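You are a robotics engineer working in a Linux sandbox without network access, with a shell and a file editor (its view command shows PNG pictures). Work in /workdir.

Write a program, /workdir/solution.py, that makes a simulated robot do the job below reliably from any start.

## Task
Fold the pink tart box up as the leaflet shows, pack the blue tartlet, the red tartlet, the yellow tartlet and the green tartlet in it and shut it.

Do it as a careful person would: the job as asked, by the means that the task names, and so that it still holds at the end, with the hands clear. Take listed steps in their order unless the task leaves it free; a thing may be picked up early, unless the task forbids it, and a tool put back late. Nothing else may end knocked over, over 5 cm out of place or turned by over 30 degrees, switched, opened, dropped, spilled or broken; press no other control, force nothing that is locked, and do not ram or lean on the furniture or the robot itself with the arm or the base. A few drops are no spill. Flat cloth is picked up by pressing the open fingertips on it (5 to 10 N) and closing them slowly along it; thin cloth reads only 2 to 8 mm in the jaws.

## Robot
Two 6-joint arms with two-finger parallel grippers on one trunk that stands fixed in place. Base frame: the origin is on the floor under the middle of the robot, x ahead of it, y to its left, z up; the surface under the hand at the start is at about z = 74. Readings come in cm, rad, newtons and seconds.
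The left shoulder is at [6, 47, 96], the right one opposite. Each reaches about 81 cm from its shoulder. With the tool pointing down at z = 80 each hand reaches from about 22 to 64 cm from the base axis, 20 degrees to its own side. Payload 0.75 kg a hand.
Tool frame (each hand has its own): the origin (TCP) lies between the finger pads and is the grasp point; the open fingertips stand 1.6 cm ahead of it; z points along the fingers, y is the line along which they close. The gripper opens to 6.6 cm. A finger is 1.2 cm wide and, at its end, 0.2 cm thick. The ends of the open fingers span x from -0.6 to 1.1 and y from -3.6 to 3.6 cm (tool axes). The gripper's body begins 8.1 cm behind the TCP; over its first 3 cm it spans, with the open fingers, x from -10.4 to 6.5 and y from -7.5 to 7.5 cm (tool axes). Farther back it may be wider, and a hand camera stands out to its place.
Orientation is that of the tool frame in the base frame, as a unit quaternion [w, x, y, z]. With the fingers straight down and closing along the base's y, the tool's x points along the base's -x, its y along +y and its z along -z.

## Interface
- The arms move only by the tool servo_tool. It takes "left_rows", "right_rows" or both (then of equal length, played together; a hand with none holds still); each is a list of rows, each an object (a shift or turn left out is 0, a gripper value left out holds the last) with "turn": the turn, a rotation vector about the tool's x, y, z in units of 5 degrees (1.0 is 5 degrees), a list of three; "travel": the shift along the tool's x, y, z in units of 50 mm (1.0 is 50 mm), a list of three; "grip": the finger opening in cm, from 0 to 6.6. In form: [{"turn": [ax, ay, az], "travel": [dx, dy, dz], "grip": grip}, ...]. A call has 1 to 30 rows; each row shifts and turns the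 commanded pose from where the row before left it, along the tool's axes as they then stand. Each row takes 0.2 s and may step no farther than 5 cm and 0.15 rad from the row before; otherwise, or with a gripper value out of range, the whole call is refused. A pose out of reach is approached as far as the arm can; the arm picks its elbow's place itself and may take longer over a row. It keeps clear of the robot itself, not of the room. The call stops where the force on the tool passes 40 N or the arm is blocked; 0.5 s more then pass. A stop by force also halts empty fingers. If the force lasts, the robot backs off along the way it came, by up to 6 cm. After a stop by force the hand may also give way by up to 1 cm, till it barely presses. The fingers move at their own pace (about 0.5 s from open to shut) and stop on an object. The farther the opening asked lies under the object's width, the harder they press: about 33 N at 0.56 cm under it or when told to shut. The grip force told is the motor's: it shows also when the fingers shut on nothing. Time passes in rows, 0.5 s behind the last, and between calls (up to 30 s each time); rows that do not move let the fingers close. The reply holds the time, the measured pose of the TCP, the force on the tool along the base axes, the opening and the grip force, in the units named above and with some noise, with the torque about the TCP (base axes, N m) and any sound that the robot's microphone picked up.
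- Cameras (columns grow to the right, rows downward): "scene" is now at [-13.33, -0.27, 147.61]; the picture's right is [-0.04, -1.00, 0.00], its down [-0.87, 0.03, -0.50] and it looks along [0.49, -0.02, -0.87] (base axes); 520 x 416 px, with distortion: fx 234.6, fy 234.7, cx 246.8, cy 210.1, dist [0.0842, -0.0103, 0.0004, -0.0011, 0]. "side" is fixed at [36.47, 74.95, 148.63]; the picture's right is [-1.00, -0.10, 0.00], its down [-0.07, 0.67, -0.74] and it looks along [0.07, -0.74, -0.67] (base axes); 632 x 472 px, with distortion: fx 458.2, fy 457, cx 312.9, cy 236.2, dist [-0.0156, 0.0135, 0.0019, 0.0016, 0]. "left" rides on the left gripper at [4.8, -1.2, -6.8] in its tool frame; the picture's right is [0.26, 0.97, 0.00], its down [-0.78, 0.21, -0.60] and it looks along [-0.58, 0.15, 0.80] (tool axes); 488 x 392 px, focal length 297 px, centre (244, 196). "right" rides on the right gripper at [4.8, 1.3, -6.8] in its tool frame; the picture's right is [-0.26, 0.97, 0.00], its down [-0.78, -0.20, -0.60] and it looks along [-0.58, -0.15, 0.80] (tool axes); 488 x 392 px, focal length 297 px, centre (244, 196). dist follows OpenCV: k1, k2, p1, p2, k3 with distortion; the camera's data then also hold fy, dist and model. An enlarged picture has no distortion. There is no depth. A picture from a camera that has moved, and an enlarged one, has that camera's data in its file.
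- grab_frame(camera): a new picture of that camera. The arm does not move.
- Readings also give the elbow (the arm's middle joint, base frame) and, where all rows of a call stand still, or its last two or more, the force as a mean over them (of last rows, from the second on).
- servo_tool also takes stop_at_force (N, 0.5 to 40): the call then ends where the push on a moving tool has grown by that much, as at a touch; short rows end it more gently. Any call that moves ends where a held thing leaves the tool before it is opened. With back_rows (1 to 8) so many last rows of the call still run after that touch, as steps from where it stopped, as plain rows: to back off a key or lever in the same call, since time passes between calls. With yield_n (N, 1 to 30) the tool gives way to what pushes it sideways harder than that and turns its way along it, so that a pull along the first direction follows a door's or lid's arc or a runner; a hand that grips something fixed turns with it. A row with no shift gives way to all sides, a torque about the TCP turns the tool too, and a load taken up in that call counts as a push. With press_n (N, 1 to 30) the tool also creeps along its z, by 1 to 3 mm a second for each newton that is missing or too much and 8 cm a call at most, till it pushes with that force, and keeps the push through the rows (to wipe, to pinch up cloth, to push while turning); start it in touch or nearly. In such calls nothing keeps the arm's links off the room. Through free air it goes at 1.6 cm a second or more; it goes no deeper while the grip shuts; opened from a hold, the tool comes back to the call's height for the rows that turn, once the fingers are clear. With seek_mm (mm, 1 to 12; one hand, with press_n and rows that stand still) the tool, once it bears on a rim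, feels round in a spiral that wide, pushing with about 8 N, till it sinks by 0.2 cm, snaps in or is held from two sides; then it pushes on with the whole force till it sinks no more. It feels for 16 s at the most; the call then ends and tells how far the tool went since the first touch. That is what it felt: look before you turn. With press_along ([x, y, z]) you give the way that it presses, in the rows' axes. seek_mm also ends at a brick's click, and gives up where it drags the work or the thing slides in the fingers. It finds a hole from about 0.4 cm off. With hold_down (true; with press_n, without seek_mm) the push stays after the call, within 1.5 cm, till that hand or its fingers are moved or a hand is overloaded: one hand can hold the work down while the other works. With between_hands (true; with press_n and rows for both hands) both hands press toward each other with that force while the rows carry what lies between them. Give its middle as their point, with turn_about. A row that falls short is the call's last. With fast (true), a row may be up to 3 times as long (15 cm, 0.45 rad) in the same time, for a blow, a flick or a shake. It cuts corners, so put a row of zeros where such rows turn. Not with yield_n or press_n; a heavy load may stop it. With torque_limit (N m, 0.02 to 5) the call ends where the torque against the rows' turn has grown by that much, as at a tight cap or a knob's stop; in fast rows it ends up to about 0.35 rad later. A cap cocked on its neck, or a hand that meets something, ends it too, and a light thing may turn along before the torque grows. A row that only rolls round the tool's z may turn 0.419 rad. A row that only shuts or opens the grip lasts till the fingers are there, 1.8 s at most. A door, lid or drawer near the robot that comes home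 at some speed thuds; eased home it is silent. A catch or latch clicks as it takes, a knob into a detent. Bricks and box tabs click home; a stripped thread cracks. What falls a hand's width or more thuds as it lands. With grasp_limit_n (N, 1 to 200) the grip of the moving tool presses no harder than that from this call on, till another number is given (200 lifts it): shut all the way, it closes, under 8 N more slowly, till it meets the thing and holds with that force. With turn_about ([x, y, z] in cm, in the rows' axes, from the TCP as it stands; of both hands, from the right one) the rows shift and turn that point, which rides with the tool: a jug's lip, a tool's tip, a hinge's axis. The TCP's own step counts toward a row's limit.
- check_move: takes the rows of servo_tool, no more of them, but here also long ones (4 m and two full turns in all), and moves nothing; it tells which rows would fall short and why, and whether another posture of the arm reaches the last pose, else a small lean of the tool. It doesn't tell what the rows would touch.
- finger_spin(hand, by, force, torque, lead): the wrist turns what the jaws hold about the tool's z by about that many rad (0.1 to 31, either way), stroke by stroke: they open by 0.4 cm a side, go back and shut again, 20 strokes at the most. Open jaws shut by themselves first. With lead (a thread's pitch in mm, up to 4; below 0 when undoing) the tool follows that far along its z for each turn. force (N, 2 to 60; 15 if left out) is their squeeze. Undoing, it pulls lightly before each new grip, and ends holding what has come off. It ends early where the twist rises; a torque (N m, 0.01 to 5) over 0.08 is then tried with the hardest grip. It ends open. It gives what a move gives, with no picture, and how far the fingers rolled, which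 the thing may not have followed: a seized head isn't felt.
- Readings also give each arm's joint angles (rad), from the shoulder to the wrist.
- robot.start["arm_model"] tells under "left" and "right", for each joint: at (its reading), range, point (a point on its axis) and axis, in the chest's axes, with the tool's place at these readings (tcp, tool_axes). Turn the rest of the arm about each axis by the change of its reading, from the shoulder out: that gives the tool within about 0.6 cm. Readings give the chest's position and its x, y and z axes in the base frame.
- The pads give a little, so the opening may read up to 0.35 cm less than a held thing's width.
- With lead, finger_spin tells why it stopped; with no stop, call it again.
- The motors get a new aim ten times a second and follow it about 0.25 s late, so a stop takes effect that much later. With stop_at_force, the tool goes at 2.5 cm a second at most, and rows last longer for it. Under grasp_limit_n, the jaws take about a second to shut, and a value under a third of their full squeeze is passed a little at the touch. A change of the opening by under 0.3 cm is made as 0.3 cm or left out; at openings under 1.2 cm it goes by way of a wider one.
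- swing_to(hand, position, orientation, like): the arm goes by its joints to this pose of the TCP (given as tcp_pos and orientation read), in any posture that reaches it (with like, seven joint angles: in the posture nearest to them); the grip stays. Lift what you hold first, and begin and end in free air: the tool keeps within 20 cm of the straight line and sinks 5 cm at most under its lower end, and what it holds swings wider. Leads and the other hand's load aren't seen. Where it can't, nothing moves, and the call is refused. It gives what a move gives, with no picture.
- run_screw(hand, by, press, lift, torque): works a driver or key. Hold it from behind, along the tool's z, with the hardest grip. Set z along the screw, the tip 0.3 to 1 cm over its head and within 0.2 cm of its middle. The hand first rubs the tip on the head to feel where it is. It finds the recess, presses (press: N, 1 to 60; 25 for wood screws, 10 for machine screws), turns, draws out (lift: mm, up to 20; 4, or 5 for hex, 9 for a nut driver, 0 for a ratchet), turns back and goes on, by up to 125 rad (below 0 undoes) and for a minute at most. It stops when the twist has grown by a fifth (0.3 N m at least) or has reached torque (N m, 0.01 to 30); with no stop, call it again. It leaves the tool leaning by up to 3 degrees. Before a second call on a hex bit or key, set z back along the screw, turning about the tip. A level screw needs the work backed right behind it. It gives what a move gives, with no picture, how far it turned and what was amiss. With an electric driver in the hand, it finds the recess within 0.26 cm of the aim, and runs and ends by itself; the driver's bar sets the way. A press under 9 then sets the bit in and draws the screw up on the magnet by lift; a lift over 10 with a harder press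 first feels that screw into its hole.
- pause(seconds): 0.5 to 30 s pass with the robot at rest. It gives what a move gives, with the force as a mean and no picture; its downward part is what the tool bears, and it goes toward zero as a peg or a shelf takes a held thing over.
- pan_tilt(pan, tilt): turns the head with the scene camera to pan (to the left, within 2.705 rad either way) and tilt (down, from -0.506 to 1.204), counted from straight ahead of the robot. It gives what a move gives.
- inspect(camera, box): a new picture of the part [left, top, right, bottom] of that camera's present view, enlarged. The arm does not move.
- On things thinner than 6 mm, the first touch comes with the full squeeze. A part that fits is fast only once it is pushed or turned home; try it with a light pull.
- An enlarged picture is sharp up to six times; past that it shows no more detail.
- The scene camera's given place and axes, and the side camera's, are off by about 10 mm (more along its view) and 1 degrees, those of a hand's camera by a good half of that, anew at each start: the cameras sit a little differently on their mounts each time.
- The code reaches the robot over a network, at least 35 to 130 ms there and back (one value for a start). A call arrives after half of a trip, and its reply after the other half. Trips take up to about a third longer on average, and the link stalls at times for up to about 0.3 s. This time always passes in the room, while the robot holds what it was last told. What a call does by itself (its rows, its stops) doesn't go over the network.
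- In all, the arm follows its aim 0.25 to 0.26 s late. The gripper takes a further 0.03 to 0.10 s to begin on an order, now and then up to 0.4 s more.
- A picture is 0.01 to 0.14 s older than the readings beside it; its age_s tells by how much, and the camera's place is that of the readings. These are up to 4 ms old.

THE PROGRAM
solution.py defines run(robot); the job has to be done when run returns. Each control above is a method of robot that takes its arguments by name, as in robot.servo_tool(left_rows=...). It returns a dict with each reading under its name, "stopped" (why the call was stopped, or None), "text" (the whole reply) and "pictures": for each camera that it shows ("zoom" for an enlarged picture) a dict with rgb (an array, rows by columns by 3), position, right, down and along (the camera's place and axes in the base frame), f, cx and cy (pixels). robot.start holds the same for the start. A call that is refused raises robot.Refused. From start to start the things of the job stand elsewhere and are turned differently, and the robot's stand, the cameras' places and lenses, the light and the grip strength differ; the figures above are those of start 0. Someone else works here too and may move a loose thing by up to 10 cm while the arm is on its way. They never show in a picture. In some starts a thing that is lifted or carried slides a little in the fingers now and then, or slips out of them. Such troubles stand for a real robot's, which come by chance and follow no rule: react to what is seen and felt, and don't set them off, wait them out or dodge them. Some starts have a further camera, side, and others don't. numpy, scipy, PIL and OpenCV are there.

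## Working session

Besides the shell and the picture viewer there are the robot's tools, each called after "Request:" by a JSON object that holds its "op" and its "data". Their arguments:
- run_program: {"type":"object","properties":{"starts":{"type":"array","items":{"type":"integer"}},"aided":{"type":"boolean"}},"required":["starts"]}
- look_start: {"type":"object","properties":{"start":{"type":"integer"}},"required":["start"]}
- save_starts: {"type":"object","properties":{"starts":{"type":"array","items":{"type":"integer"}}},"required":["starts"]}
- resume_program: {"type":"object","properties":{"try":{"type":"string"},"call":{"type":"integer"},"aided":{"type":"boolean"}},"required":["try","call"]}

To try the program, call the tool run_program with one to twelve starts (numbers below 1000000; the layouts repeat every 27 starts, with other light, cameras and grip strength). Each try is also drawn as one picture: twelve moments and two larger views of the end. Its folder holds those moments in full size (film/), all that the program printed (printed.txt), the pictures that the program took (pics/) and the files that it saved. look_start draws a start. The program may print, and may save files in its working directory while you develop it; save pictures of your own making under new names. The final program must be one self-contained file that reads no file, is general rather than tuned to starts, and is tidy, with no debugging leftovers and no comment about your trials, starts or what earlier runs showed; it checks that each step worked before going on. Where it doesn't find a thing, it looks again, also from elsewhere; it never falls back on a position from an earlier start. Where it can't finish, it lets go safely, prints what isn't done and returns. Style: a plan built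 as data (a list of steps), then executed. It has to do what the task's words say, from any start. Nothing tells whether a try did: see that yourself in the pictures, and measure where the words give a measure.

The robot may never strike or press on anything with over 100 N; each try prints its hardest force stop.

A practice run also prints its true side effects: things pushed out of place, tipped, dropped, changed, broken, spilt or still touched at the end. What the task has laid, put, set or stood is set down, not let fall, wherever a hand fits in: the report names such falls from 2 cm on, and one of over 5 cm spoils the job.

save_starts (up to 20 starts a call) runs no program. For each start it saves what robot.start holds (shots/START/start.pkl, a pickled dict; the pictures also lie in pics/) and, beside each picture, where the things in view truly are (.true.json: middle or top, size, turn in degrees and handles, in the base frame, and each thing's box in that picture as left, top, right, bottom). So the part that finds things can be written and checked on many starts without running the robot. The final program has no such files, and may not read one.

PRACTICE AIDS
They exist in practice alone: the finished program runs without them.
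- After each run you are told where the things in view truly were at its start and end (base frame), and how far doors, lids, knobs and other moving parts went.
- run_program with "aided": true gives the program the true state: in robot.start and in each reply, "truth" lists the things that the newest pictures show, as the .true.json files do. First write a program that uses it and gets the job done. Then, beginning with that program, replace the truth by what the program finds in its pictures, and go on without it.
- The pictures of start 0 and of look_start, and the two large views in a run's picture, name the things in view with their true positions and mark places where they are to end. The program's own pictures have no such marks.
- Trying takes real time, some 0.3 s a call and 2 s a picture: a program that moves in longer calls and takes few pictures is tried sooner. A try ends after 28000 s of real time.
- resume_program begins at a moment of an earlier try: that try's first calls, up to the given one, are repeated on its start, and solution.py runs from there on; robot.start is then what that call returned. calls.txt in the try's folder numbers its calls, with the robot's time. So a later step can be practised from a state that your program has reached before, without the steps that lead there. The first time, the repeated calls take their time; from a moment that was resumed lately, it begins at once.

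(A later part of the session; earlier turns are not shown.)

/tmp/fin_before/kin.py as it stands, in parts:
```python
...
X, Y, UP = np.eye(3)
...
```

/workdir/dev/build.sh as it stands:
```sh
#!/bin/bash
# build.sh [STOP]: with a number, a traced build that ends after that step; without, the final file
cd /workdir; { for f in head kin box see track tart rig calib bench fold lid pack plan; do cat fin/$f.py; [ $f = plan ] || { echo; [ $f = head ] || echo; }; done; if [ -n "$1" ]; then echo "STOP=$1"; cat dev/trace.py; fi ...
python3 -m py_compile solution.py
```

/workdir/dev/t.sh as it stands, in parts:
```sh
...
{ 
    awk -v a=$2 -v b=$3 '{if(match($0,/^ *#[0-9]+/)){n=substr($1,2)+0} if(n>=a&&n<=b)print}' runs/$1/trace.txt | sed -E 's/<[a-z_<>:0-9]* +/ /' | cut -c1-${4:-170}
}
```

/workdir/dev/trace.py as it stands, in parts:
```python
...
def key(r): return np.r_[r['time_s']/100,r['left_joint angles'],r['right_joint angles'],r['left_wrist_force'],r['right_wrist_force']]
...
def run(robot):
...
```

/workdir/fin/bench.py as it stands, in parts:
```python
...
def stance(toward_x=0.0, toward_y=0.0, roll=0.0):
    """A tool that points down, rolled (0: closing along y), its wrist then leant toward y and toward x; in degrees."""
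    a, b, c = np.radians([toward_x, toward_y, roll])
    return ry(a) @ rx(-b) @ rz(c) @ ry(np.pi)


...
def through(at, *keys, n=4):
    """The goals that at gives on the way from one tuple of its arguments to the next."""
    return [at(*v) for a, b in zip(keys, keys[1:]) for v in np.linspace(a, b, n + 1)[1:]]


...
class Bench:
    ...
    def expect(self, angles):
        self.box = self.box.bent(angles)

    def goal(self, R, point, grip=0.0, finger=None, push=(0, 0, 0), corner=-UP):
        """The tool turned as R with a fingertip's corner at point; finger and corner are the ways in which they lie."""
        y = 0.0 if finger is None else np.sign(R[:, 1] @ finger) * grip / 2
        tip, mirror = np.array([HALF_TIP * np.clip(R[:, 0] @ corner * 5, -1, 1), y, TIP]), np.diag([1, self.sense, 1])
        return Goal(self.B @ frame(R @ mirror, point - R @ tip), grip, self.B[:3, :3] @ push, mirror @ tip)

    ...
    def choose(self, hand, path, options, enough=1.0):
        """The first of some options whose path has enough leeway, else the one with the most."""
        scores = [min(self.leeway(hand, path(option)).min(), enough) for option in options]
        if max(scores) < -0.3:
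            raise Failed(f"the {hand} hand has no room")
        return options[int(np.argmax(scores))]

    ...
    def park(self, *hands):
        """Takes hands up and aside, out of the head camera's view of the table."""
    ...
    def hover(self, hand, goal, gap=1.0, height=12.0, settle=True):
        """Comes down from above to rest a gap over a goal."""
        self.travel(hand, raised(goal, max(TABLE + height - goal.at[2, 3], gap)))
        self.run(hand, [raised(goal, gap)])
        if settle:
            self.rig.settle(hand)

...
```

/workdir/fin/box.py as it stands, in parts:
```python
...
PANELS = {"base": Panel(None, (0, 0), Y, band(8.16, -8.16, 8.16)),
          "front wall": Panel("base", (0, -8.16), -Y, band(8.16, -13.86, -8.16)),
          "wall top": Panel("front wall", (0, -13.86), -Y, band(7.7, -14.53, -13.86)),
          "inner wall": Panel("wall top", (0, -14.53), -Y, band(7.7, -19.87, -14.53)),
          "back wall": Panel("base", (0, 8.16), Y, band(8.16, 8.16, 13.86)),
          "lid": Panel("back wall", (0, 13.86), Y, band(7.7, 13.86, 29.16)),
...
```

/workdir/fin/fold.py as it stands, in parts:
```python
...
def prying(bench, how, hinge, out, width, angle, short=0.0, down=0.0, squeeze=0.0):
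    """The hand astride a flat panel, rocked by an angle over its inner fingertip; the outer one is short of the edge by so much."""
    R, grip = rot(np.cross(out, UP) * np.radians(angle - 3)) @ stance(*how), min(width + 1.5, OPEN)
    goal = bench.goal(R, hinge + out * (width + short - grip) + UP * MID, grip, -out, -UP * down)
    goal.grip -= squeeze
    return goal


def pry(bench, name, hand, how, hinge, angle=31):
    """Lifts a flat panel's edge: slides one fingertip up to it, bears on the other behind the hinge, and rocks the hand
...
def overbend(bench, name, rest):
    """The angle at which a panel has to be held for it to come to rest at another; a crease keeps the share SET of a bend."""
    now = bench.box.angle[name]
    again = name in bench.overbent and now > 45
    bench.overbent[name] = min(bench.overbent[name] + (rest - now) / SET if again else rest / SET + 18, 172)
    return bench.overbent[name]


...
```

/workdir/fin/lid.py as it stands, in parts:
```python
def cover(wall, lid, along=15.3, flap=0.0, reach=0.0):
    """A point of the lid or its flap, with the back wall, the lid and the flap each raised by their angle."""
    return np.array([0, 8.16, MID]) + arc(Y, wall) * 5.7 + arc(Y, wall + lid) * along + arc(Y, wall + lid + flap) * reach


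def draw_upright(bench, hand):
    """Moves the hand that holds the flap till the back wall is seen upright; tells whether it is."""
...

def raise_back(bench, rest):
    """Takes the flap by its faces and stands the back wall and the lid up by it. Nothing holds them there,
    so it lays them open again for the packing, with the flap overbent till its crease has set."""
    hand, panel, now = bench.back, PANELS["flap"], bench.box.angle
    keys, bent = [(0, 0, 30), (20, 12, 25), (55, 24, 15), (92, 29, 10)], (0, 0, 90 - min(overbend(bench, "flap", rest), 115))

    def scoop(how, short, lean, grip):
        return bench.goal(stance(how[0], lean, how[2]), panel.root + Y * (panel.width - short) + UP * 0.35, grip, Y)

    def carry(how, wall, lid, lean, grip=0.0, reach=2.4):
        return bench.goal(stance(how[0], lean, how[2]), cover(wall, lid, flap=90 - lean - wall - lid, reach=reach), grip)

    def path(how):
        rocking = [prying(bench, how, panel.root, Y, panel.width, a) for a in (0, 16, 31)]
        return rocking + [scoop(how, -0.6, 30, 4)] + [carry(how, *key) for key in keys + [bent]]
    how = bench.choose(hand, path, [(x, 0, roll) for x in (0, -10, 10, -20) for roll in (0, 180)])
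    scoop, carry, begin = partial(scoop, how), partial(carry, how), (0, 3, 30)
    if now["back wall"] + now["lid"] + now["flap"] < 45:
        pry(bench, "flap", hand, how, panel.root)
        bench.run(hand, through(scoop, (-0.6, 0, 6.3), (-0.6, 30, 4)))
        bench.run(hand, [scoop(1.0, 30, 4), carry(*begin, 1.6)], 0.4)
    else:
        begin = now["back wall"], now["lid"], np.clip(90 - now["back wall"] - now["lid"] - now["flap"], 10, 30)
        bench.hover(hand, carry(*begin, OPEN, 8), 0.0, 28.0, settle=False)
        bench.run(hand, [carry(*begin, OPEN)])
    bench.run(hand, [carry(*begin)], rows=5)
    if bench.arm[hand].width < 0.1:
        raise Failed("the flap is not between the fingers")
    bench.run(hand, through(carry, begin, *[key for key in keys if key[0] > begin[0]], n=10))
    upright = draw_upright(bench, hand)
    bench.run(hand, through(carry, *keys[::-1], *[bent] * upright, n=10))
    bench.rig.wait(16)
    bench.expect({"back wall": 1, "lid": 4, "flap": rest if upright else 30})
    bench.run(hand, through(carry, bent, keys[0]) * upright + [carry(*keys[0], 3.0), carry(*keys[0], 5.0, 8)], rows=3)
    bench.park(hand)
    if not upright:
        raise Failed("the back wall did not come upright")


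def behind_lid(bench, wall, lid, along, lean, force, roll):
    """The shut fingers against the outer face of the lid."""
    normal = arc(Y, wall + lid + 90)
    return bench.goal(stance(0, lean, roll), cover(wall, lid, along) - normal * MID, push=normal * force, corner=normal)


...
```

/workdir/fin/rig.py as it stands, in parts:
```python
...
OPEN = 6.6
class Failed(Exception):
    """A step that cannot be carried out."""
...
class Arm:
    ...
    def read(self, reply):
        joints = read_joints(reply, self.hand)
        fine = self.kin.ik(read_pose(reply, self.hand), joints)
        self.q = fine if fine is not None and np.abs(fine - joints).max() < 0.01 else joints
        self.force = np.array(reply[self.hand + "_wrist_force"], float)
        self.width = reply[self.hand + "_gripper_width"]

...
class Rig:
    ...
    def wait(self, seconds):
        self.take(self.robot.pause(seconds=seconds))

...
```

```bash
cd /workdir; python3 - <<'E'
import re
s=open('fin/lid.py').read()
a=s.index('def raise_back'); b=s.index('def behind_lid')
new='''def raise_back(bench, rest):
    """Takes the flap by its faces and stands the back wall and the lid up by it. Nothing holds them there,
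    so it lays them open again for the packing, with the flap overbent till its crease has set."""
    hand, panel, now = bench.back, PANELS["flap"], bench.box.angle
    keys, bent = [(0, 0, 30), (20, 12, 25), (55, 24, 15), (92, 29, 10)], (0, 0, 90 - min(overbend(bench, "flap", rest), 115))

    def scoop(how, short, lean, grip):
        return bench.goal(stance(how[0], lean, how[2]), panel.root + Y * (panel.width - short) + UP * 0.35, grip, Y)

    def carry(how, wall, lid, lean, grip=0.0, reach=2.4):
        point = cover(wall, lid, flap=90 - lean - wall - lid, reach=reach)
        return bench.goal(stance(how[0] - wall / 8, lean, how[2]), point, grip)

    def path(how):
        rocking = [prying(bench, how, panel.root, Y, panel.width, a) for a in (0, 16, 31)]
        return rocking + [scoop(how, -0.6, lean, 4) for lean in (10, 20, 30)] + [carry(how, *key) for key in keys + [bent]]
    how = bench.choose(hand, path, [(x, 0, roll) for x in (0, -5, 5) for roll in (0, 180)], 0.6)
    scoop, carry, begin = partial(scoop, how), partial(carry, how), (0, 3, 30)
    if now["back wall"] + now["lid"] + now["flap"] < 45:
        pry(bench, "flap", hand, how, panel.root)
        bench.run(hand, through(scoop, (-0.6, 0, 6.3), (-0.6, 30, 4)))
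        bench.run(hand, [scoop(1.0, 30, 4), carry(*begin, 1.6)], 0.4)
    else:
        begin = now["back wall"], now["lid"], np.clip(90 - now["back wall"] - now["lid"] - now["flap"], 10, 30)
        bench.hover(hand, carry(*begin, OPEN, 8), 0.0, 28.0, settle=False)
        bench.run(hand, [carry(*begin, OPEN)])
    bench.run(hand, [carry(*begin)], rows=5)
    if bench.arm[hand].width < 0.1:
        raise Failed("the flap is not between the fingers")
    bench.run(hand, through(carry, begin, *[key for key in keys if key[0] > begin[0]], n=10))
    upright = draw_upright(bench, hand)
    bench.run(hand, through(carry, *keys[::-1], n=10))
    bench.expect({"back wall": 1, "lid": 4, "flap": rest if upright else 30})
    if upright:
        bench.run(hand, through(carry, keys[0], bent, n=10))
        bench.rig.wait(16)
        bench.run(hand, through(carry, bent, keys[0]))
    bench.run(hand, [carry(*keys[0], 3.0), carry(*keys[0], 5.0, 8)], rows=3)
    bench.park(hand)
    if not upright:
        raise Failed("the back wall did not come upright")


'''
open('fin/lid.py','w').write(s[:a]+new+s[b:])
E
cat dev/trace.py; cat dev/resume; ls dev/hook 2>/dev/null; dev/build.sh 99
```

```text
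import pickle,os,sys,glob,time,traceback
np.set_printoptions(precision=2,suppress=True,linewidth=250)
LOCAL='LOCAL' in os.environ
def log(*a):
    for n in('log.txt','trace.txt'):
        with open(n,'a') as f: print(*a,file=f)
def trace(*a):
    with open('trace.txt','a') as f: print(*a,file=f)
def short(n): return {'lid':'lid','flap':'flap','front wall':'frw'}.get(n) or ''.join(w[0] for w in n.split())
KNOWN=('stops so far','time_s','left_','right_','chest','head pan','left joints allow','right joints allow')
class Spy:
    def __init__(s,robot): s._r=robot; s.start=robot.start; s.Refused=robot.Refused; s.n=0; s.th={}; s.t=0; s.fresh={}
    def __getattr__(s,name):
        def f(**kw):
            s.n+=1
            try: r=getattr(s._r,name)(**kw)
            except s.Refused as e: log('   #%d REFUSED'%s.n,str(e)[:200]); raise
            odd=[l for l in r.get('text','').split('\n') if l and not l.startswith(KNOWN)]
            if odd and name not in('inspect','grab_frame'): log('   #%d'%s.n,name,str(odd)[:260])
            s.fresh={t['name'].replace('pink tart box ','').replace('pink tart ',''):t for t in r.get('truth',[])}; s.th.update(s.fresh); s.t=r.get('time_s',s.t)
            return r
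        return f
def true_angles(b,th):
    far,near=('right','left') if b.box is None or b.sense>0 else('left','right')
    return {k.replace(far,'far').replace(near,'near').replace('lid wing','wing').replace('lid flap','flap'):t['now'] for k,t in th.items() if 'now' in t}
def true_place(th): t=th['box']; return np.r_[t['centre'][:2],np.radians(t['yaw'])]
def changes(b):
    s=b.rig.robot; now={short(k):round(v) for k,v in true_angles(b,s.fresh).items()}; x=s.fresh.get('box')
    if x: now['box']='%.1f,%.1f,%.0f'%(*x['centre'][:2],x['yaw'])+(' t%d'%x['tilt'] if x['tilt'] else '')
    for k,t in s.fresh.items():
        if k.endswith('tartlet') and 'centre' in t: now[k[:3]]='%.1f,%.1f,%.1f'%tuple(t['centre'])+(' t%d'%t['tilt'] if t.get('tilt',0)>3 else '')
    old=s.__dict__.setdefault('old',{}); out=' '.join('%s=%s'%kv for kv in now.items() if kv[1]!=old.get(kv[0],0)); old.update(now); return out
def callers(): return '<'.join('%s:%d'%(f.name,f.lineno) for f in traceback.extract_stack()[::-1] if f.name not in('run','play','w_play','w_wait','callers','note','w_look','wait','w_init'))[:34]
BENCH=[]
def note(hands):
    b=BENCH[0]; s=''
    for h in hands if b.box else ():
        a=b.arm[h]; I=inv(b.B); p=apply(I@a.pose(),[0,0,TIP]); e=p-apply(I@a.goal(),[0,0,TIP])
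        s+=' %s %.1f,%.1f,%.1f e%.1f,%.1f,%.1f g%.2f P%.0f F%.0f'%(h[0].upper(),*p,*e,a.width,np.linalg.norm(a.push),np.linalg.norm(a.force))
    trace('#%d'%b.rig.robot.n,callers(),s,'|',changes(b),'| '+b.rig.robot._r.contacts() if LOCAL else '')
_play,_wait,_look,_choose,_adjust,_plan,_sight,_find=Rig.play,Rig.wait,Bench.look,Bench.choose,Calibration.adjust,plan_carry,sight_tartlet,find_tartlets
def w_play(rig,paths,*a,**o):
    try: _play(rig,paths,*a,**o)
    finally: note(paths)
def w_wait(rig,s): _wait(rig,s); note(())
def w_look(b,*unsure):
    s=b.rig.robot
    if LOCAL: s.pause(seconds=.1); b.box=Box(*true_place(s.th),{k:v*(abs(v)>2) for k,v in true_angles(b,s.th).items()}); return
    t=time.process_time(); p=_look(b,*unsure); v=fit_box(p,b.box,{},.02,(3,))[1].sum(1); tr=true_angles(b,s.fresh); d=''
    if 'box' in s.fresh: e=b.box.place-true_place(s.fresh); d='err %.2f,%.2f,%.1f'%(*e[:2],np.degrees(wrap(e[2])))
    wrong=' '.join('%s=%.0f(%.0f)'%(short(k),b.box.angle[k],a) for k,a in tr.items() if abs(a-b.box.angle[k])>4)
    trace('#%d look %.1f,%.1f,%.1f v%d/%d %s %s %s %.1fs'%(s.n,*b.box.place[:2],np.degrees(b.box.place[2]),*v,d,' '.join('%s=%.0f'%(short(k),b.box.angle[k]) for g in unsure for k in g),wrong and 'WRONG '+wrong,time.process_time()-t))
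    return p
def w_choose(b,hand,path,options,*a):
    try: how=_choose(b,hand,path,options,*a)
    except Failed: log('   no room',[b.leeway(hand,path(o)).round(1) for o in options[:3]]); raise
    l=b.leeway(hand,path(how)); (log if l.min()<.2 else trace)("   choose",how.at[:3,3] if isinstance(how,Goal) else how,l.round(1)); return how
def w_adjust(c):
    box=_adjust(c); e=c.errors(c.x)[:-len(c.x)]*2; trace('   adjust',len(c.views),'rms %.2f'%np.sqrt((e**2).mean()),np.degrees(c.rig.arm['left'].offset),np.degrees(c.rig.arm['right'].offset),c.x[24:30]); return box
def w_plan(b,colour,targets):
    t=time.process_time(); p=_plan(b,colour,targets); log('   plan',colour,b.tartlets[colour][:2],p and '%.2f %s %d %d %d %s'%(*p[:5],p.target[:2]),'%.0fs'%(time.process_time()-t)); return p
def true_tartlet(b,c): return np.r_[b.rig.robot.th[c+' tartlet']['centre'][:2],TABLE]
def w_sight(b,hand,colour,near,within):
    if LOCAL: return np.r_[true_tartlet(b,colour)[:2],near[2]]
    f=_sight(b,hand,colour,near,within); trace('   sight',f,'moved',(f-near)[:2]); return f
def w_find(b):
    if LOCAL: b.park(*SIDE); b.look(); b.tartlets={c:true_tartlet(b,c) for c in GLAZE}; return
    p=_find(b); trace('   tartlets',{c[0]:(v[:2]-(true_tartlet(b,c)[:2] if c+' tartlet' in b.rig.robot.th else 0)) for c,v in b.tartlets.items()}); return p
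Rig.play,Rig.wait,Bench.look,Bench.choose,Calibration.adjust,plan_carry,sight_tartlet,find_tartlets=w_play,w_wait,w_look,w_choose,w_adjust,w_plan,w_sight,w_find
_post,_turn=fit_posture,turning
def w_post(p,c,foot):
    t=time.process_time(); f=_post(p,c,foot); log('   posture',c,'%.2f'%f[0],*f[1:],'%.0fs'%(time.process_time()-t),str(BENCH[0].rig.robot.th.get(c+' tartlet'))[:200]); return f
fit_posture=w_post
_init=Failed.__init__
def w_init(e,*a): _init(e,*a); log('   FAILED',*a,'@',callers())
Failed.__init__=w_init
if LOCAL:
    def bare_spots(p): return [np.array([x,y,TABLE]) for x in range(35,60,2) for y in range(-47,48,2)]
    def local_start(b):
        p=dict(b.rig.scene); p['frame']=camera_frame(p); tints(p); b.leaflet=find_leaflet(p); b.park(*SIDE); b.look()
    PLAN[0]=Step('start',local_start); PLAN[1]=PLAN[4]=Step('skip',lambda b:None)
def inject(name):
    f=globals()[name]
    def once(*a,**k): globals()[name]=f; raise Failed('injected')
    globals()[name]=once
if 'INJECT' in os.environ: inject(os.environ['INJECT'])
class Pk(pickle.Pickler):
    def persistent_id(s,o):
        if isinstance(o,Spy): return 'robot'
        if isinstance(o,type) and o.__name__ in globals() and globals()[o.__name__] is o and o.__module__ not in('builtins','functools','itertools') and not o.__module__.startswith(('numpy','scipy')): return o.__name__
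def unpickle(spy,path): return type('U',(pickle.Unpickler,),dict(persistent_load=lambda s,i:spy if i=='robot' else globals()[i]))(open(path,'rb')).load()
def key(r): return np.r_[r['time_s']/100,r['left_joint angles'],r['right_joint angles'],r['left_wrist_force'],r['right_wrist_force']]
FIRST,LAST=int(os.environ.get('FROM',0)),int(os.environ.get('TO',STOP))
def run(robot):
    spy=Spy(robot); first=0
    if LOCAL and FIRST: first,spy.n,spy.start,b,x=unpickle(spy,'s%02d.pkl'%FIRST); robot.load(x)
    elif robot.start['time_s']>.5:
        k=key(robot.start); d,path=min((np.abs(np.load(p)-k)[:15].max(),p) for p in glob.glob(open('/workdir/dev/resume').read().strip() or '/workdir/runs/*/s[0-9]*.npy'))
        first,spy.n,spy.start,b,_=unpickle(spy,path.replace('.npy','.pkl')); log('resumed',path,d)
        if d>.01:
            BENCH[:]=[b]; b.holding=None; exec(open('/workdir/dev/hook').read(),globals(),dict(b=b))
            for h,a in b.arm.items(): b.rig.regain(h); a.restart(); a.grip=a.width
            b.park(*SIDE); PLAN[first].check(b)
    else: b=Bench(spy)
    b.__dict__.update({k:v for k,v in Bench(spy).__dict__.items() if k not in b.__dict__}); BENCH[:]=[b]
    for i,step in list(enumerate(PLAN))[first:LAST+1]:
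        r=spy.pause(seconds=.5); np.save('s%02d.npy'%i,key(r)); Pk(open('s%02d.pkl'%i,'wb')).dump((i,spy.n,spy.start,b,robot.dump() if LOCAL else None)); n=spy.n; tries=[]
        def action(b,step=step):
            if tries: log('   again',' '.join('%s=%.0f'%(short(k),v) for k,v in b.box.angle.items() if v) if b.box else '')
            tries.append(1); step.action(b)
        try: trouble=carry_out(b,step._replace(action=action))
        except Exception: log(traceback.format_exc()[-700:]); return
        names=[k for k in HINGES if k in step.name or 'lock' in step.name and 'wall' in k or 'shut' in step.name and k in('lid','flap','far wing','near wing')]; tr=true_angles(b,spy.th)
        log('%d #%d t%.0f %s'%(i,n,spy.t,step.name[-18:]),'x%d'%len(tries) if len(tries)>1 else '',*['%s=%.0f(%.0f)'%(short(k),b.box.angle[k],tr.get(k,-99)) for k in names],'%.1f,%.1f,%.0f'%(*b.box.place[:2],np.degrees(b.box.place[2])) if b.box else '',trouble or '')
        if LOCAL: robot.shot(step.name,half=30,at=(0,5,3))
        if trouble: b.let_go(); return
dev/hook
```

```bash
cd /workdir; for s in 378 383 398; do tail -12 runs/068_start$s/trace.txt | sed -E 's/<[a-z_<>:0-9]* +/ /' | cut -c1-170; grep "^14 " runs/068_start$s/log.txt; done; grep -n "" runs/068_start380/trace.txt | grep -B12 -A3 FAILED | sed -E 's/<[a-z_<>:0-9]* +/ /' | cut -c1-170 | head -60
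```

```text
                 ~~~~~~~~~^^^^^^^^^^^^^^^^^^^^^^^^^^^^^^^^
  File "solution.py", line 1971, in carry_out
    step.action(bench)
    ~~~~~~~~~~~^^^^^^^
  File "solution.py", line 2100, in action
    tries.append(1); step.action(b)
                     ~~~~~~~~~~~^^^
  File "solution.py", line 1406, in raise_back
    bench.run(hand, through(carry, *keys[::-1], *[bent] * upright, n=10))
                                                 ~~~~~~~^~~~~~~~~
TypeError: can't multiply sequence by non-int of type 'numpy.bool'

14 #358 t770 ease the near wing  nw=98(97) 39.6,-2.4,358 
                 ~~~~~~~~~^^^^^^^^^^^^^^^^^^^^^^^^^^^^^^^^
  File "solution.py", line 1971, in carry_out
    step.action(bench)
    ~~~~~~~~~~~^^^^^^^
  File "solution.py", line 2100, in action
    tries.append(1); step.action(b)
                     ~~~~~~~~~~~^^^
  File "solution.py", line 1406, in raise_back
    bench.run(hand, through(carry, *keys[::-1], *[bent] * upright, n=10))
                                                 ~~~~~~~^~~~~~~~~
TypeError: can't multiply sequence by non-int of type 'numpy.bool'

14 #339 t714 ease the near wing  nw=98(96) 39.3,2.4,180 
                 ~~~~~~~~~^^^^^^^^^^^^^^^^^^^^^^^^^^^^^^^^
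  File "solution.py", line 1971, in carry_out
    step.action(bench)
    ~~~~~~~~~~~^^^^^^^
  File "solution.py", line 2100, in action
    tries.append(1); step.action(b)
                     ~~~~~~~~~~~^^^
  File "solution.py", line 1406, in raise_back
    bench.run(hand, through(carry, *keys[::-1], *[bent] * upright, n=10))
                                                 ~~~~~~~^~~~~~~~~
TypeError: can't multiply sequence by non-int of type 'numpy.bool'

14 #455 t1096 ease the near wing x2 nw=99(98) 38.4,-2.4,361 
369:#370 insist:1019 L 1.5,23.1,1.4 e-0.1,-0.0,-0.2 g5.51 P3 F3 | fw=163 
370:#371 crease:1208 L 6.3,23.1,4.5 e-0.1,-0.0,-0.3 g5.53 P0 F8 | fw=98 
371:#372 rise:954 L 6.5,23.1,12.6 e0.0,0.0,-0.1 g5.53 P0 F4 |  
372:#373 look 39.6,-2.0,362.5 v134/2 err 0.06,0.67,0.5 fw=98 WRONG ns=94(89) iw=94(88) 1.0s
373:13 #335 t722 rease the far wing  fw=98(98) 39.6,-2.0,362 
374:#375 look 39.6,-2.0,362.5 v130/4 err 0.08,0.65,0.5  WRONG ns=95(89) iw=94(88) 0.2s
375:   choose (32, (0, 30, 90), array([-7.7 , 23.5 ,  0.14])) [ 1.1  3.7  6.3 10.1  0.6  1.7  4.4 25.2]
376:#376 travel:969 L -10.1,23.4,10.4 e-0.2,0.3,-0.2 g6.12 P0 F5 |  
377:#377 hover:996 L -9.9,23.1,1.3 e-0.0,-0.0,0.0 g6.12 P0 F4 |  
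378:#378 pry:1144 L -9.8,23.2,0.3 e-0.7,0.1,-0.0 g6.27 P6 F32 |  
379:#379 pry:1146 L -9.8,23.2,0.3 e-0.7,0.1,-0.0 g6.28 P4 F29 |  
380:   #380 servo_tool ['stopped in row 1 (left hand): the force on the tool passed its limit at 46 N (the readings are from after the stop); the commanded pose is now th
381:   FAILED a move was cut short: stopped in row 1 (left hand): the force on the tool passed its limit at 46 N (the readings are from after the stop); the commanded pos
382:#380 pry:1149 L -10.0,23.2,0.3 e0.0,0.0,0.0 g5.85 P0 F9 |  
383:#381 open_by:984 L -9.9,23.3,0.3 e0.1,0.1,0.0 g6.60 P0 F4 R -1.8,15.9,0.8 e0.4,-0.1,0.2 g1.56 P0 F12 | fbe=92 box=39.4,-2.5,1 
384:#382 ease_off:987 L -9.5,22.9,1.4 e0.1,0.0,0.2 g6.60 P0 F6 R -1.7,16.4,2.8 e0.4,-0.1,0.4 g1.57 P0 F6 |  
--
396:#393 settle:734 R -2.4,15.8,1.4 e-0.1,0.0,-0.1 g0.00 P0 F13 |  
397:#394 look 39.5,-1.8,361.3 v140/3 err 0.10,0.69,0.3  WRONG iw=95(88) 0.2s
398:#395 plant:1001 R -2.2,15.9,0.6 e0.0,0.1,0.1 g0.00 P14 F24 |  
399:#396 look 39.5,-1.7,361.2 v132/1 err 0.13,0.76,0.2  WRONG iw=95(88) 0.3s
400:   again frw=91 wt=84 iw=95 fs=91 ns=93 ffe=93 fbe=94 nfe=95 nbe=91 fw=98 nw=-1
401:   choose (32, (0, 30, 90), array([-7.7 , 23.5 ,  0.14])) [ 1.2  3.6  6.7 10.1  0.6  1.7  5.6 24.7]
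402:#397 travel:969 L -10.0,23.2,10.5 e-0.1,0.1,-0.1 g6.60 P0 F4 |  
403:#398 hover:996 L -10.2,23.2,1.3 e-0.3,0.1,-0.0 g6.60 P0 F3 |  
404:#399 settle:734 L -9.9,23.2,1.2 e0.0,0.1,-0.1 g6.60 P0 F6 |  
405:#400 pry:1144 L -9.9,23.1,0.3 e-0.8,-0.0,-0.0 g6.60 P6 F35 |  
406:#401 pry:1146 L -9.9,23.1,0.3 e-0.8,0.0,-0.1 g6.60 P4 F32 |  
407:   #402 servo_tool ['stopped in row 1 (left hand): the force on the tool passed its limit at 44 N (the readings are from after the stop); the commanded pose is now th
408:   FAILED a move was cut short: stopped in row 1 (left hand): the force on the tool passed its limit at 44 N (the readings are from after the stop); the commanded pos
409:#402 pry:1149 L -9.9,23.1,0.3 e0.0,0.0,0.0 g6.59 P0 F5 | box=39.5,-2.4,1 
410:#403 open_by:984 L -9.9,23.0,0.4 e-0.0,-0.1,0.1 g6.60 P0 F2 R -1.9,15.8,0.8 e0.4,-0.1,0.2 g1.51 P0 F4 | fw=97 flap=1 box=39.6,-2.5,-1 
411:#404 ease_off:987 L -9.3,22.7,1.4 e0.2,-0.2,0.3 g6.60 P0 F7 R -1.9,16.5,3.1 e0.3,0.2,0.7 g1.52 P0 F11 |  
```

```bash
cd /workdir; sed -n 374,379p runs/068_start379/calls.txt | cut -c1-120; ls s15.pkl /tmp/sim* 2>/dev/null | head; tail -22 dev/sim.py | cut -c1-220
```

```text
374 741.2 s servo_tool
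375 741.3 s inspect
376 743.2 s pause
377 743.2 s inspect
378 745.2 s servo_tool
379 751.1 s servo_tool
/tmp/sim11_0:
log.txt
s00.npy
s00.pkl
s01.npy
s01.pkl
s02.npy
s02.pkl
s03.npy
s03.pkl
        s.n+=1; s.pics+=1; p,C=s.view(camera); H,W=p['rgb'].shape[:2]; s.go(.1)
        if ENV('SYN',0): p['rgb']=s.render(C,p['f'],p['cx'],p['cy'],W,H)[0]
        return {'pictures':{camera:p},'truth':s.truth(),'text':''}
    def inspect(s,camera,box):
        s.n+=1; s.pics+=1; p,C=s.view(camera); H,W=p['rgb'].shape[:2]; k=min(W/(box[2]-box[0]),H/(box[3]-box[1])); s.go(.1)
        p.update(f=p['f']*k,cx=(p['cx']-box[0])*k,cy=(p['cy']-box[1])*k)
        if ENV('SYN',0): p['rgb']=s.render(C,p['f'],p['cx'],p['cy'],W,H)[0]
        return {'pictures':{'zoom':p},'truth':s.truth(),'text':''}
    def dump(s): return [x.copy() for x in(s.d.qpos,s.d.qvel,s.m.qpos_spring,s.m.jnt_stiffness,s.m.dof_damping)],s.cmd,s.aim,s.g,s.locked,s.limit,s.d.time
    def load(s,x):
        (s.d.qpos[:],s.d.qvel[:],s.m.qpos_spring[:],k,c),s.cmd,s.aim,s.g,s.locked,s.limit,s.d.time=x
        for n in s.tarts:
            if ENV('NOTART',0): s.d.joint(n).qpos[0]=s.tarts[n][0]/100+.6
        if s.locked: s.m.jnt_stiffness[k>5]=k[k>5]; s.m.dof_damping[:]=np.maximum(c,s.m.dof_damping)
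    def sheet(s,cols=4):
        if s.frames:
            F=s.frames[-12:]; cols=min(cols,len(F)); F+=[F[0]*0]*(-len(F)%cols); cv2.imwrite('/workdir/pics/t.png',np.vstack([np.hstack(F[i:i+cols]) for i in range(0,len(F),cols)])[...,::-1])
if __name__=='__main__':
    import time; n=int(sys.argv[1]); seed=int(sys.argv[2]) if sys.argv[2:] else 0
    w=f'/tmp/sim{n}_{seed}'; os.makedirs(w,exist_ok=True); os.chdir(w); open('log.txt','w'); open('trace.txt','w'); t=time.time(); r=Sim(n,seed); os.environ['LOCAL']='1'
    try: runpy.run_path('/workdir/solution.py')['run'](r)
    finally: r.sheet(); print(open('log.txt').read(),end=''); print('== sim',n,'time',round(r.d.time),'calls',r.n,'pics',r.pics,'real',round(time.time()-t))
```

```bash
cd /workdir; K=0.011 LOAD=.1 NOEW=1 BOX="(39.8,-4,0.026)" FROM=15 timeout 500 python3 dev/sim.py 25 | cut -c1-200; grep -E "raise_back|draw_up" /tmp/sim25_0/trace.txt | cut -c1-220
```

```text
15 #302 t668 nd crease the flap  bw=0(0) flap=55(55) 40.0,-2.6,3 
   plan blue [41. 41.] 1.14 left 20 40 0 [43.09 -4.55] 1s
16 #337 t707 k the blue tartlet  39.9,-2.7,3 
   plan red [51. 37.] 1.03 left 10 0 40 [36.9  -4.84] 1s
17 #358 t737 ck the red tartlet  39.9,-2.7,3 
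   plan yellow [ 31.8 -40.3] 1.18 right 10 60 70 [36.6   1.45] 0s
18 #377 t767 the yellow tartlet  39.9,-2.7,3 
   plan green [ 42.1 -41.3] 1.09 right 10 0 -10 [42.79  1.74] 0s
19 #396 t797  the green tartlet  39.9,-2.8,3 
20 #415 t922 shut the lid  lid=93(93) flap=85(85) fw=94(94) nw=96(96) 39.9,-2.9,3 
== sim 25 time 922 calls 156 pics 0 real 45
#314 hover:996<pry:1143<raise_back:1395  L 0.0,31.3,1.1 e0.0,-0.0,0.0 g6.29 P0 F0 |  | Rfp-box:10 Rfm-box:4
#315 pry:1144<raise_back:1395<action:21  L 0.1,31.3,0.2 e0.1,0.7,0.0 g6.31 P6 F9 |  | Rfp-box:10 Rfm-box:4 Lfp-table:21
#316 pry:1146<raise_back:1395<action:21  L 0.1,31.3,0.2 e0.1,0.7,0.0 g6.31 P10 F13 |  | Lfp-table:13 Rfp-box:10 Rfm-box:4
#317 pry:1149<raise_back:1395<action:21  L 0.1,31.1,0.3 e0.1,0.5,0.0 g5.79 P10 F12 | flap=5 | Lfp-table:11 Lfm-lid:12 Rfp-box:11 Rfm-box:5 Lfp-lf:5
#318 pry:1149<raise_back:1395<action:21  L 0.1,31.0,0.7 e0.1,0.5,0.0 g5.72 P10 F11 | flap=13 | Lfp-lf:7 Lfm-lid:12 Rfp-box:11 Rfm-box:5
#319 pry:1149<raise_back:1395<action:21  L 0.1,31.3,1.5 e0.1,1.1,-0.3 g4.54 P10 F9 | flap=32 | Lfp-lf:11 Lfm-lid:15 Rfp-box:11 Rfm-box:5 Lfm-lf:7
#320 pry:1150<raise_back:1395<action:21  | flap=31 | Lfp-lf:11 Lfm-lf:8 Rfp-box:11 Rfm-box:5
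#321 pry:1152<raise_back:1395<action:21  L -0.0,30.8,1.8 e-0.0,-0.2,0.1 g6.29 P1 F1 | flap=11 | Lfp-lf:11 Lfm-lf:7 Rfp-box:11 Rfm-box:5 Lfm-lid:5
#322 pry:1153<raise_back:1395<action:21  L 0.0,31.2,0.3 e0.0,-0.1,0.1 g6.29 P0 F0 |  | Lfm-lid:2 Rfp-box:11 Rfm-box:4
#323 raise_back:1396<action:2104<carry_  L -0.0,32.7,1.5 e-0.0,-0.1,0.0 g4.00 P0 F0 |  | Rfp-box:11 Rfm-box:4
#324 raise_back:1397<action:2104<carry_  L 0.4,30.8,3.1 e0.4,0.5,0.0 g1.62 P0 F3 | bw=2 lid=6 flap=25 | Rfp-box:11 Rfm-box:5 Lfp-lf:3
#325 raise_back:1402<action:2104<carry_  L 0.3,30.1,3.3 e0.3,-0.2,0.3 g0.27 P0 F4 | bw=1 lid=5 flap=48 | Lfp-lf:15 Rfp-box:11 Rfm-box:5 Lfm-lf:14
#326 raise_back:1405<action:2104<carry_  L 0.3,0.9,21.2 e-0.1,0.4,-0.2 g0.28 P0 F3 | bw=92 lid=26 flap=-32 box=40.0,-2.6,3 | Lfp-lf:16 Lfm-lf:14 Rfp-box:14 Rfm-box:8
#328 raise_back:1407<action:2104<carry_  L 0.2,30.2,2.4 e0.2,-0.1,0.2 g0.28 P0 F2 | bw=3 lid=-1 flap=53 | Lfp-lf:17 Lfm-lf:15 Rfp-box:12 Rfm-box:10
#329 raise_back:1410<action:2104<carry_  L 0.2,28.9,2.6 e0.2,0.2,0.1 g0.28 P0 F1 | bw=0 lid=2 flap=95 | Lfp-lf:15 Lfm-lf:15 Rfp-box:13 Rfm-box:5
#330 raise_back:1411<action:2104<carry_  |  | Lfp-lf:16 Lfm-lf:14 Rfp-box:12 Rfm-box:4
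#331 raise_back:1412<action:2104<carry_  L 0.2,30.2,2.3 e0.2,-0.1,0.1 g0.27 P0 F2 | flap=52 | Lfp-lf:14 Lfm-lf:15 Rfp-box:12 Rfm-box:5
#332 raise_back:1413<action:2104<carry_  L -0.0,33.1,7.1 e-0.0,-0.1,0.1 g5.00 P0 F0 | flap=55 | Rfp-box:11 Rfm-box:4
#333 rise:954<park:977<raise_back:1414<  L -0.0,33.1,12.7 e-0.0,-0.1,0.1 g5.00 P0 F0 |  | Rfp-box:11 Rfm-box:4
#334 travel:969<park:979<raise_back:141  L -5.7,44.6,22.5 e-0.0,-0.1,0.1 g5.00 P0 F0 |  | Rfp-box:11 Rfm-box:5
```

Request:
{"op": "resume_program", "data": {"try": "068_start379", "call": 376, "aided": true}}

```text
start 379: the program ran to its end; ended at 1245 s after 231 calls; force stops 0; side effects: none; picture: runs/069_start379/film.png
truly, at the start (base frame, cm): pink tart box middle [40.1, -1.3, 74.1], turned -14.0 degrees; blue tartlet middle [33.7, 50.8, 75.4], turned -109.0 degrees; pink tart box inside top [40.1, -1.1, 74.3], turned -14.0 degrees; red tartlet middle [49.9, 40.7, 75.4], turned -149.0 degrees; yellow tartlet middle [58.0, -27.2, 75.4], turned -144.0 degrees; green tartlet middle [35.5, -32.6, 75.4], turned -6.0 degrees; pink tart box left lid wing middle [35.7, 22.3, 74.1], turned to 0.0 degrees (shut 90.0, open 0.0); pink tart box lid middle [45.3, 19.6, 74.1], turned to 0.0 degrees (shut 90.0, open 0.0); pink tart box left back ear middle [32.0, 11.8, 74.1], turned to 0.0 degrees (shut 90.0, open 0.0); pink tart box back wall middle [42.7, 9.4, 74.1], turned to -0.0 degrees (shut 90.0, open 0.0); pink tart box lid flap middle [47.7, 29.3, 74.1], turned to 0.0 degrees (shut 90.0, open 0.0); pink tart box front wall middle [37.4, -12.0, 74.1], turned to -0.0 degrees (shut 90.0, open 0.0); pink tart box wall top middle [36.7, -15.1, 74.1], turned to -0.0 degrees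 (shut 90.0, open 0.0); pink tart box right lid wing middle [54.9, 17.6, 74.1], turned to 0.0 degrees (shut 90.0, open 0.0); pink tart box inner wall middle [35.9, -18.1, 74.1], turned to -0.0 degrees (shut 90.0, open 0.0); pink tart box left front ear middle [26.8, -9.1, 74.1], turned to -0.0 degrees (shut 90.0, open 0.0)
truly, at the end (base frame, cm): pink tart box middle [39.8, -3.8, 74.1], turned 2.0 degrees; blue tartlet middle [43.3, -5.7, 75.7], turned 141.0 degrees; red tartlet middle [36.9, -5.8, 75.7], turned -169.0 degrees; yellow tartlet middle [42.6, 1.0, 75.7], turned -110.0 degrees; green tartlet middle [36.2, 0.4, 75.7], turned 66.0 degrees; pink tart box wall top middle [40.1, -11.7, 79.8], turned to 93.0 degrees (shut 90.0, open 0.0); pink tart box left front ear middle [34.9, -11.9, 77.0], turned to 89.6 degrees (shut 90.0, open 0.0); pink tart box front wall middle [40.1, -12.0, 77.0], turned to 89.5 degrees (shut 90.0, open 0.0); pink tart box inner wall middle [40.1, -11.3, 77.0], turned to 86.2 degrees (shut 90.0, open 0.0); pink tart box lid flap middle [40.1, -10.8, 77.3], turned to 87.2 degrees (shut 90.0, open 0.0); pink tart box right front ear middle [45.3, -11.5, 77.0], turned to 89.6 degrees (shut 90.0, open 0.0); pink tart box left side middle [31.6, -4.1, 77.0], turned to 89.7 degrees (shut 90.0, open 0.0); pink tart box left lid wing middle [32.0, -3.7, 77.6], turned to 89.1 degrees (shut 90.0, open 0.0); pink tart box left back ear middle [34.3, 3.8, 77.0], turned to 89.9 degrees (shut 90.0, open 0.0); pink tart box back wall middle [39.5, 4.4, 77.0], turned to 87.8 degrees (shut 90.0, open 0.0); pink tart box lid middle [39.8, -3.1, 79.8], turned to 92.6 degrees (shut 90.0, open 0.0)
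truly, parts that move: pink tart box left lid wing turns from 90 (shut) to 0 (open) degrees: 0 at the start, 0 to 170.4 on the way, 89.1 at the end; pink tart box lid turns from 90 (shut) to 0 (open) degrees: 0 at the start, -0.4 to 92.9 on the way, 92.6 at the end; pink tart box left back ear turns from 90 (shut) to 0 (open) degrees: 0 at the start, -63.8 to 154.9 on the way, 89.9 at the end; pink tart box back wall turns from 90 (shut) to 0 (open) degrees: -0 at the start, -0.2 to 90.5 on the way, 87.8 at the end; pink tart box lid flap turns from 90 (shut) to 0 (open) degrees: 0 at the start, -35.9 to 123.8 on the way, 87.2 at the end; pink tart box front wall turns from 90 (shut) to 0 (open) degrees: -0 at the start, -0.2 to 90.5 on the way, 89.5 at the end; pink tart box wall top turns from 90 (shut) to 0 (open) degrees: -0 at the start, -0.1 to 94.3 on the way, 93 at the end; pink tart box right lid wing turns from 90 (shut) to 0 (open) degrees: 0 at the start, 0 to 169.4 on the way, 99.4 at the end
```

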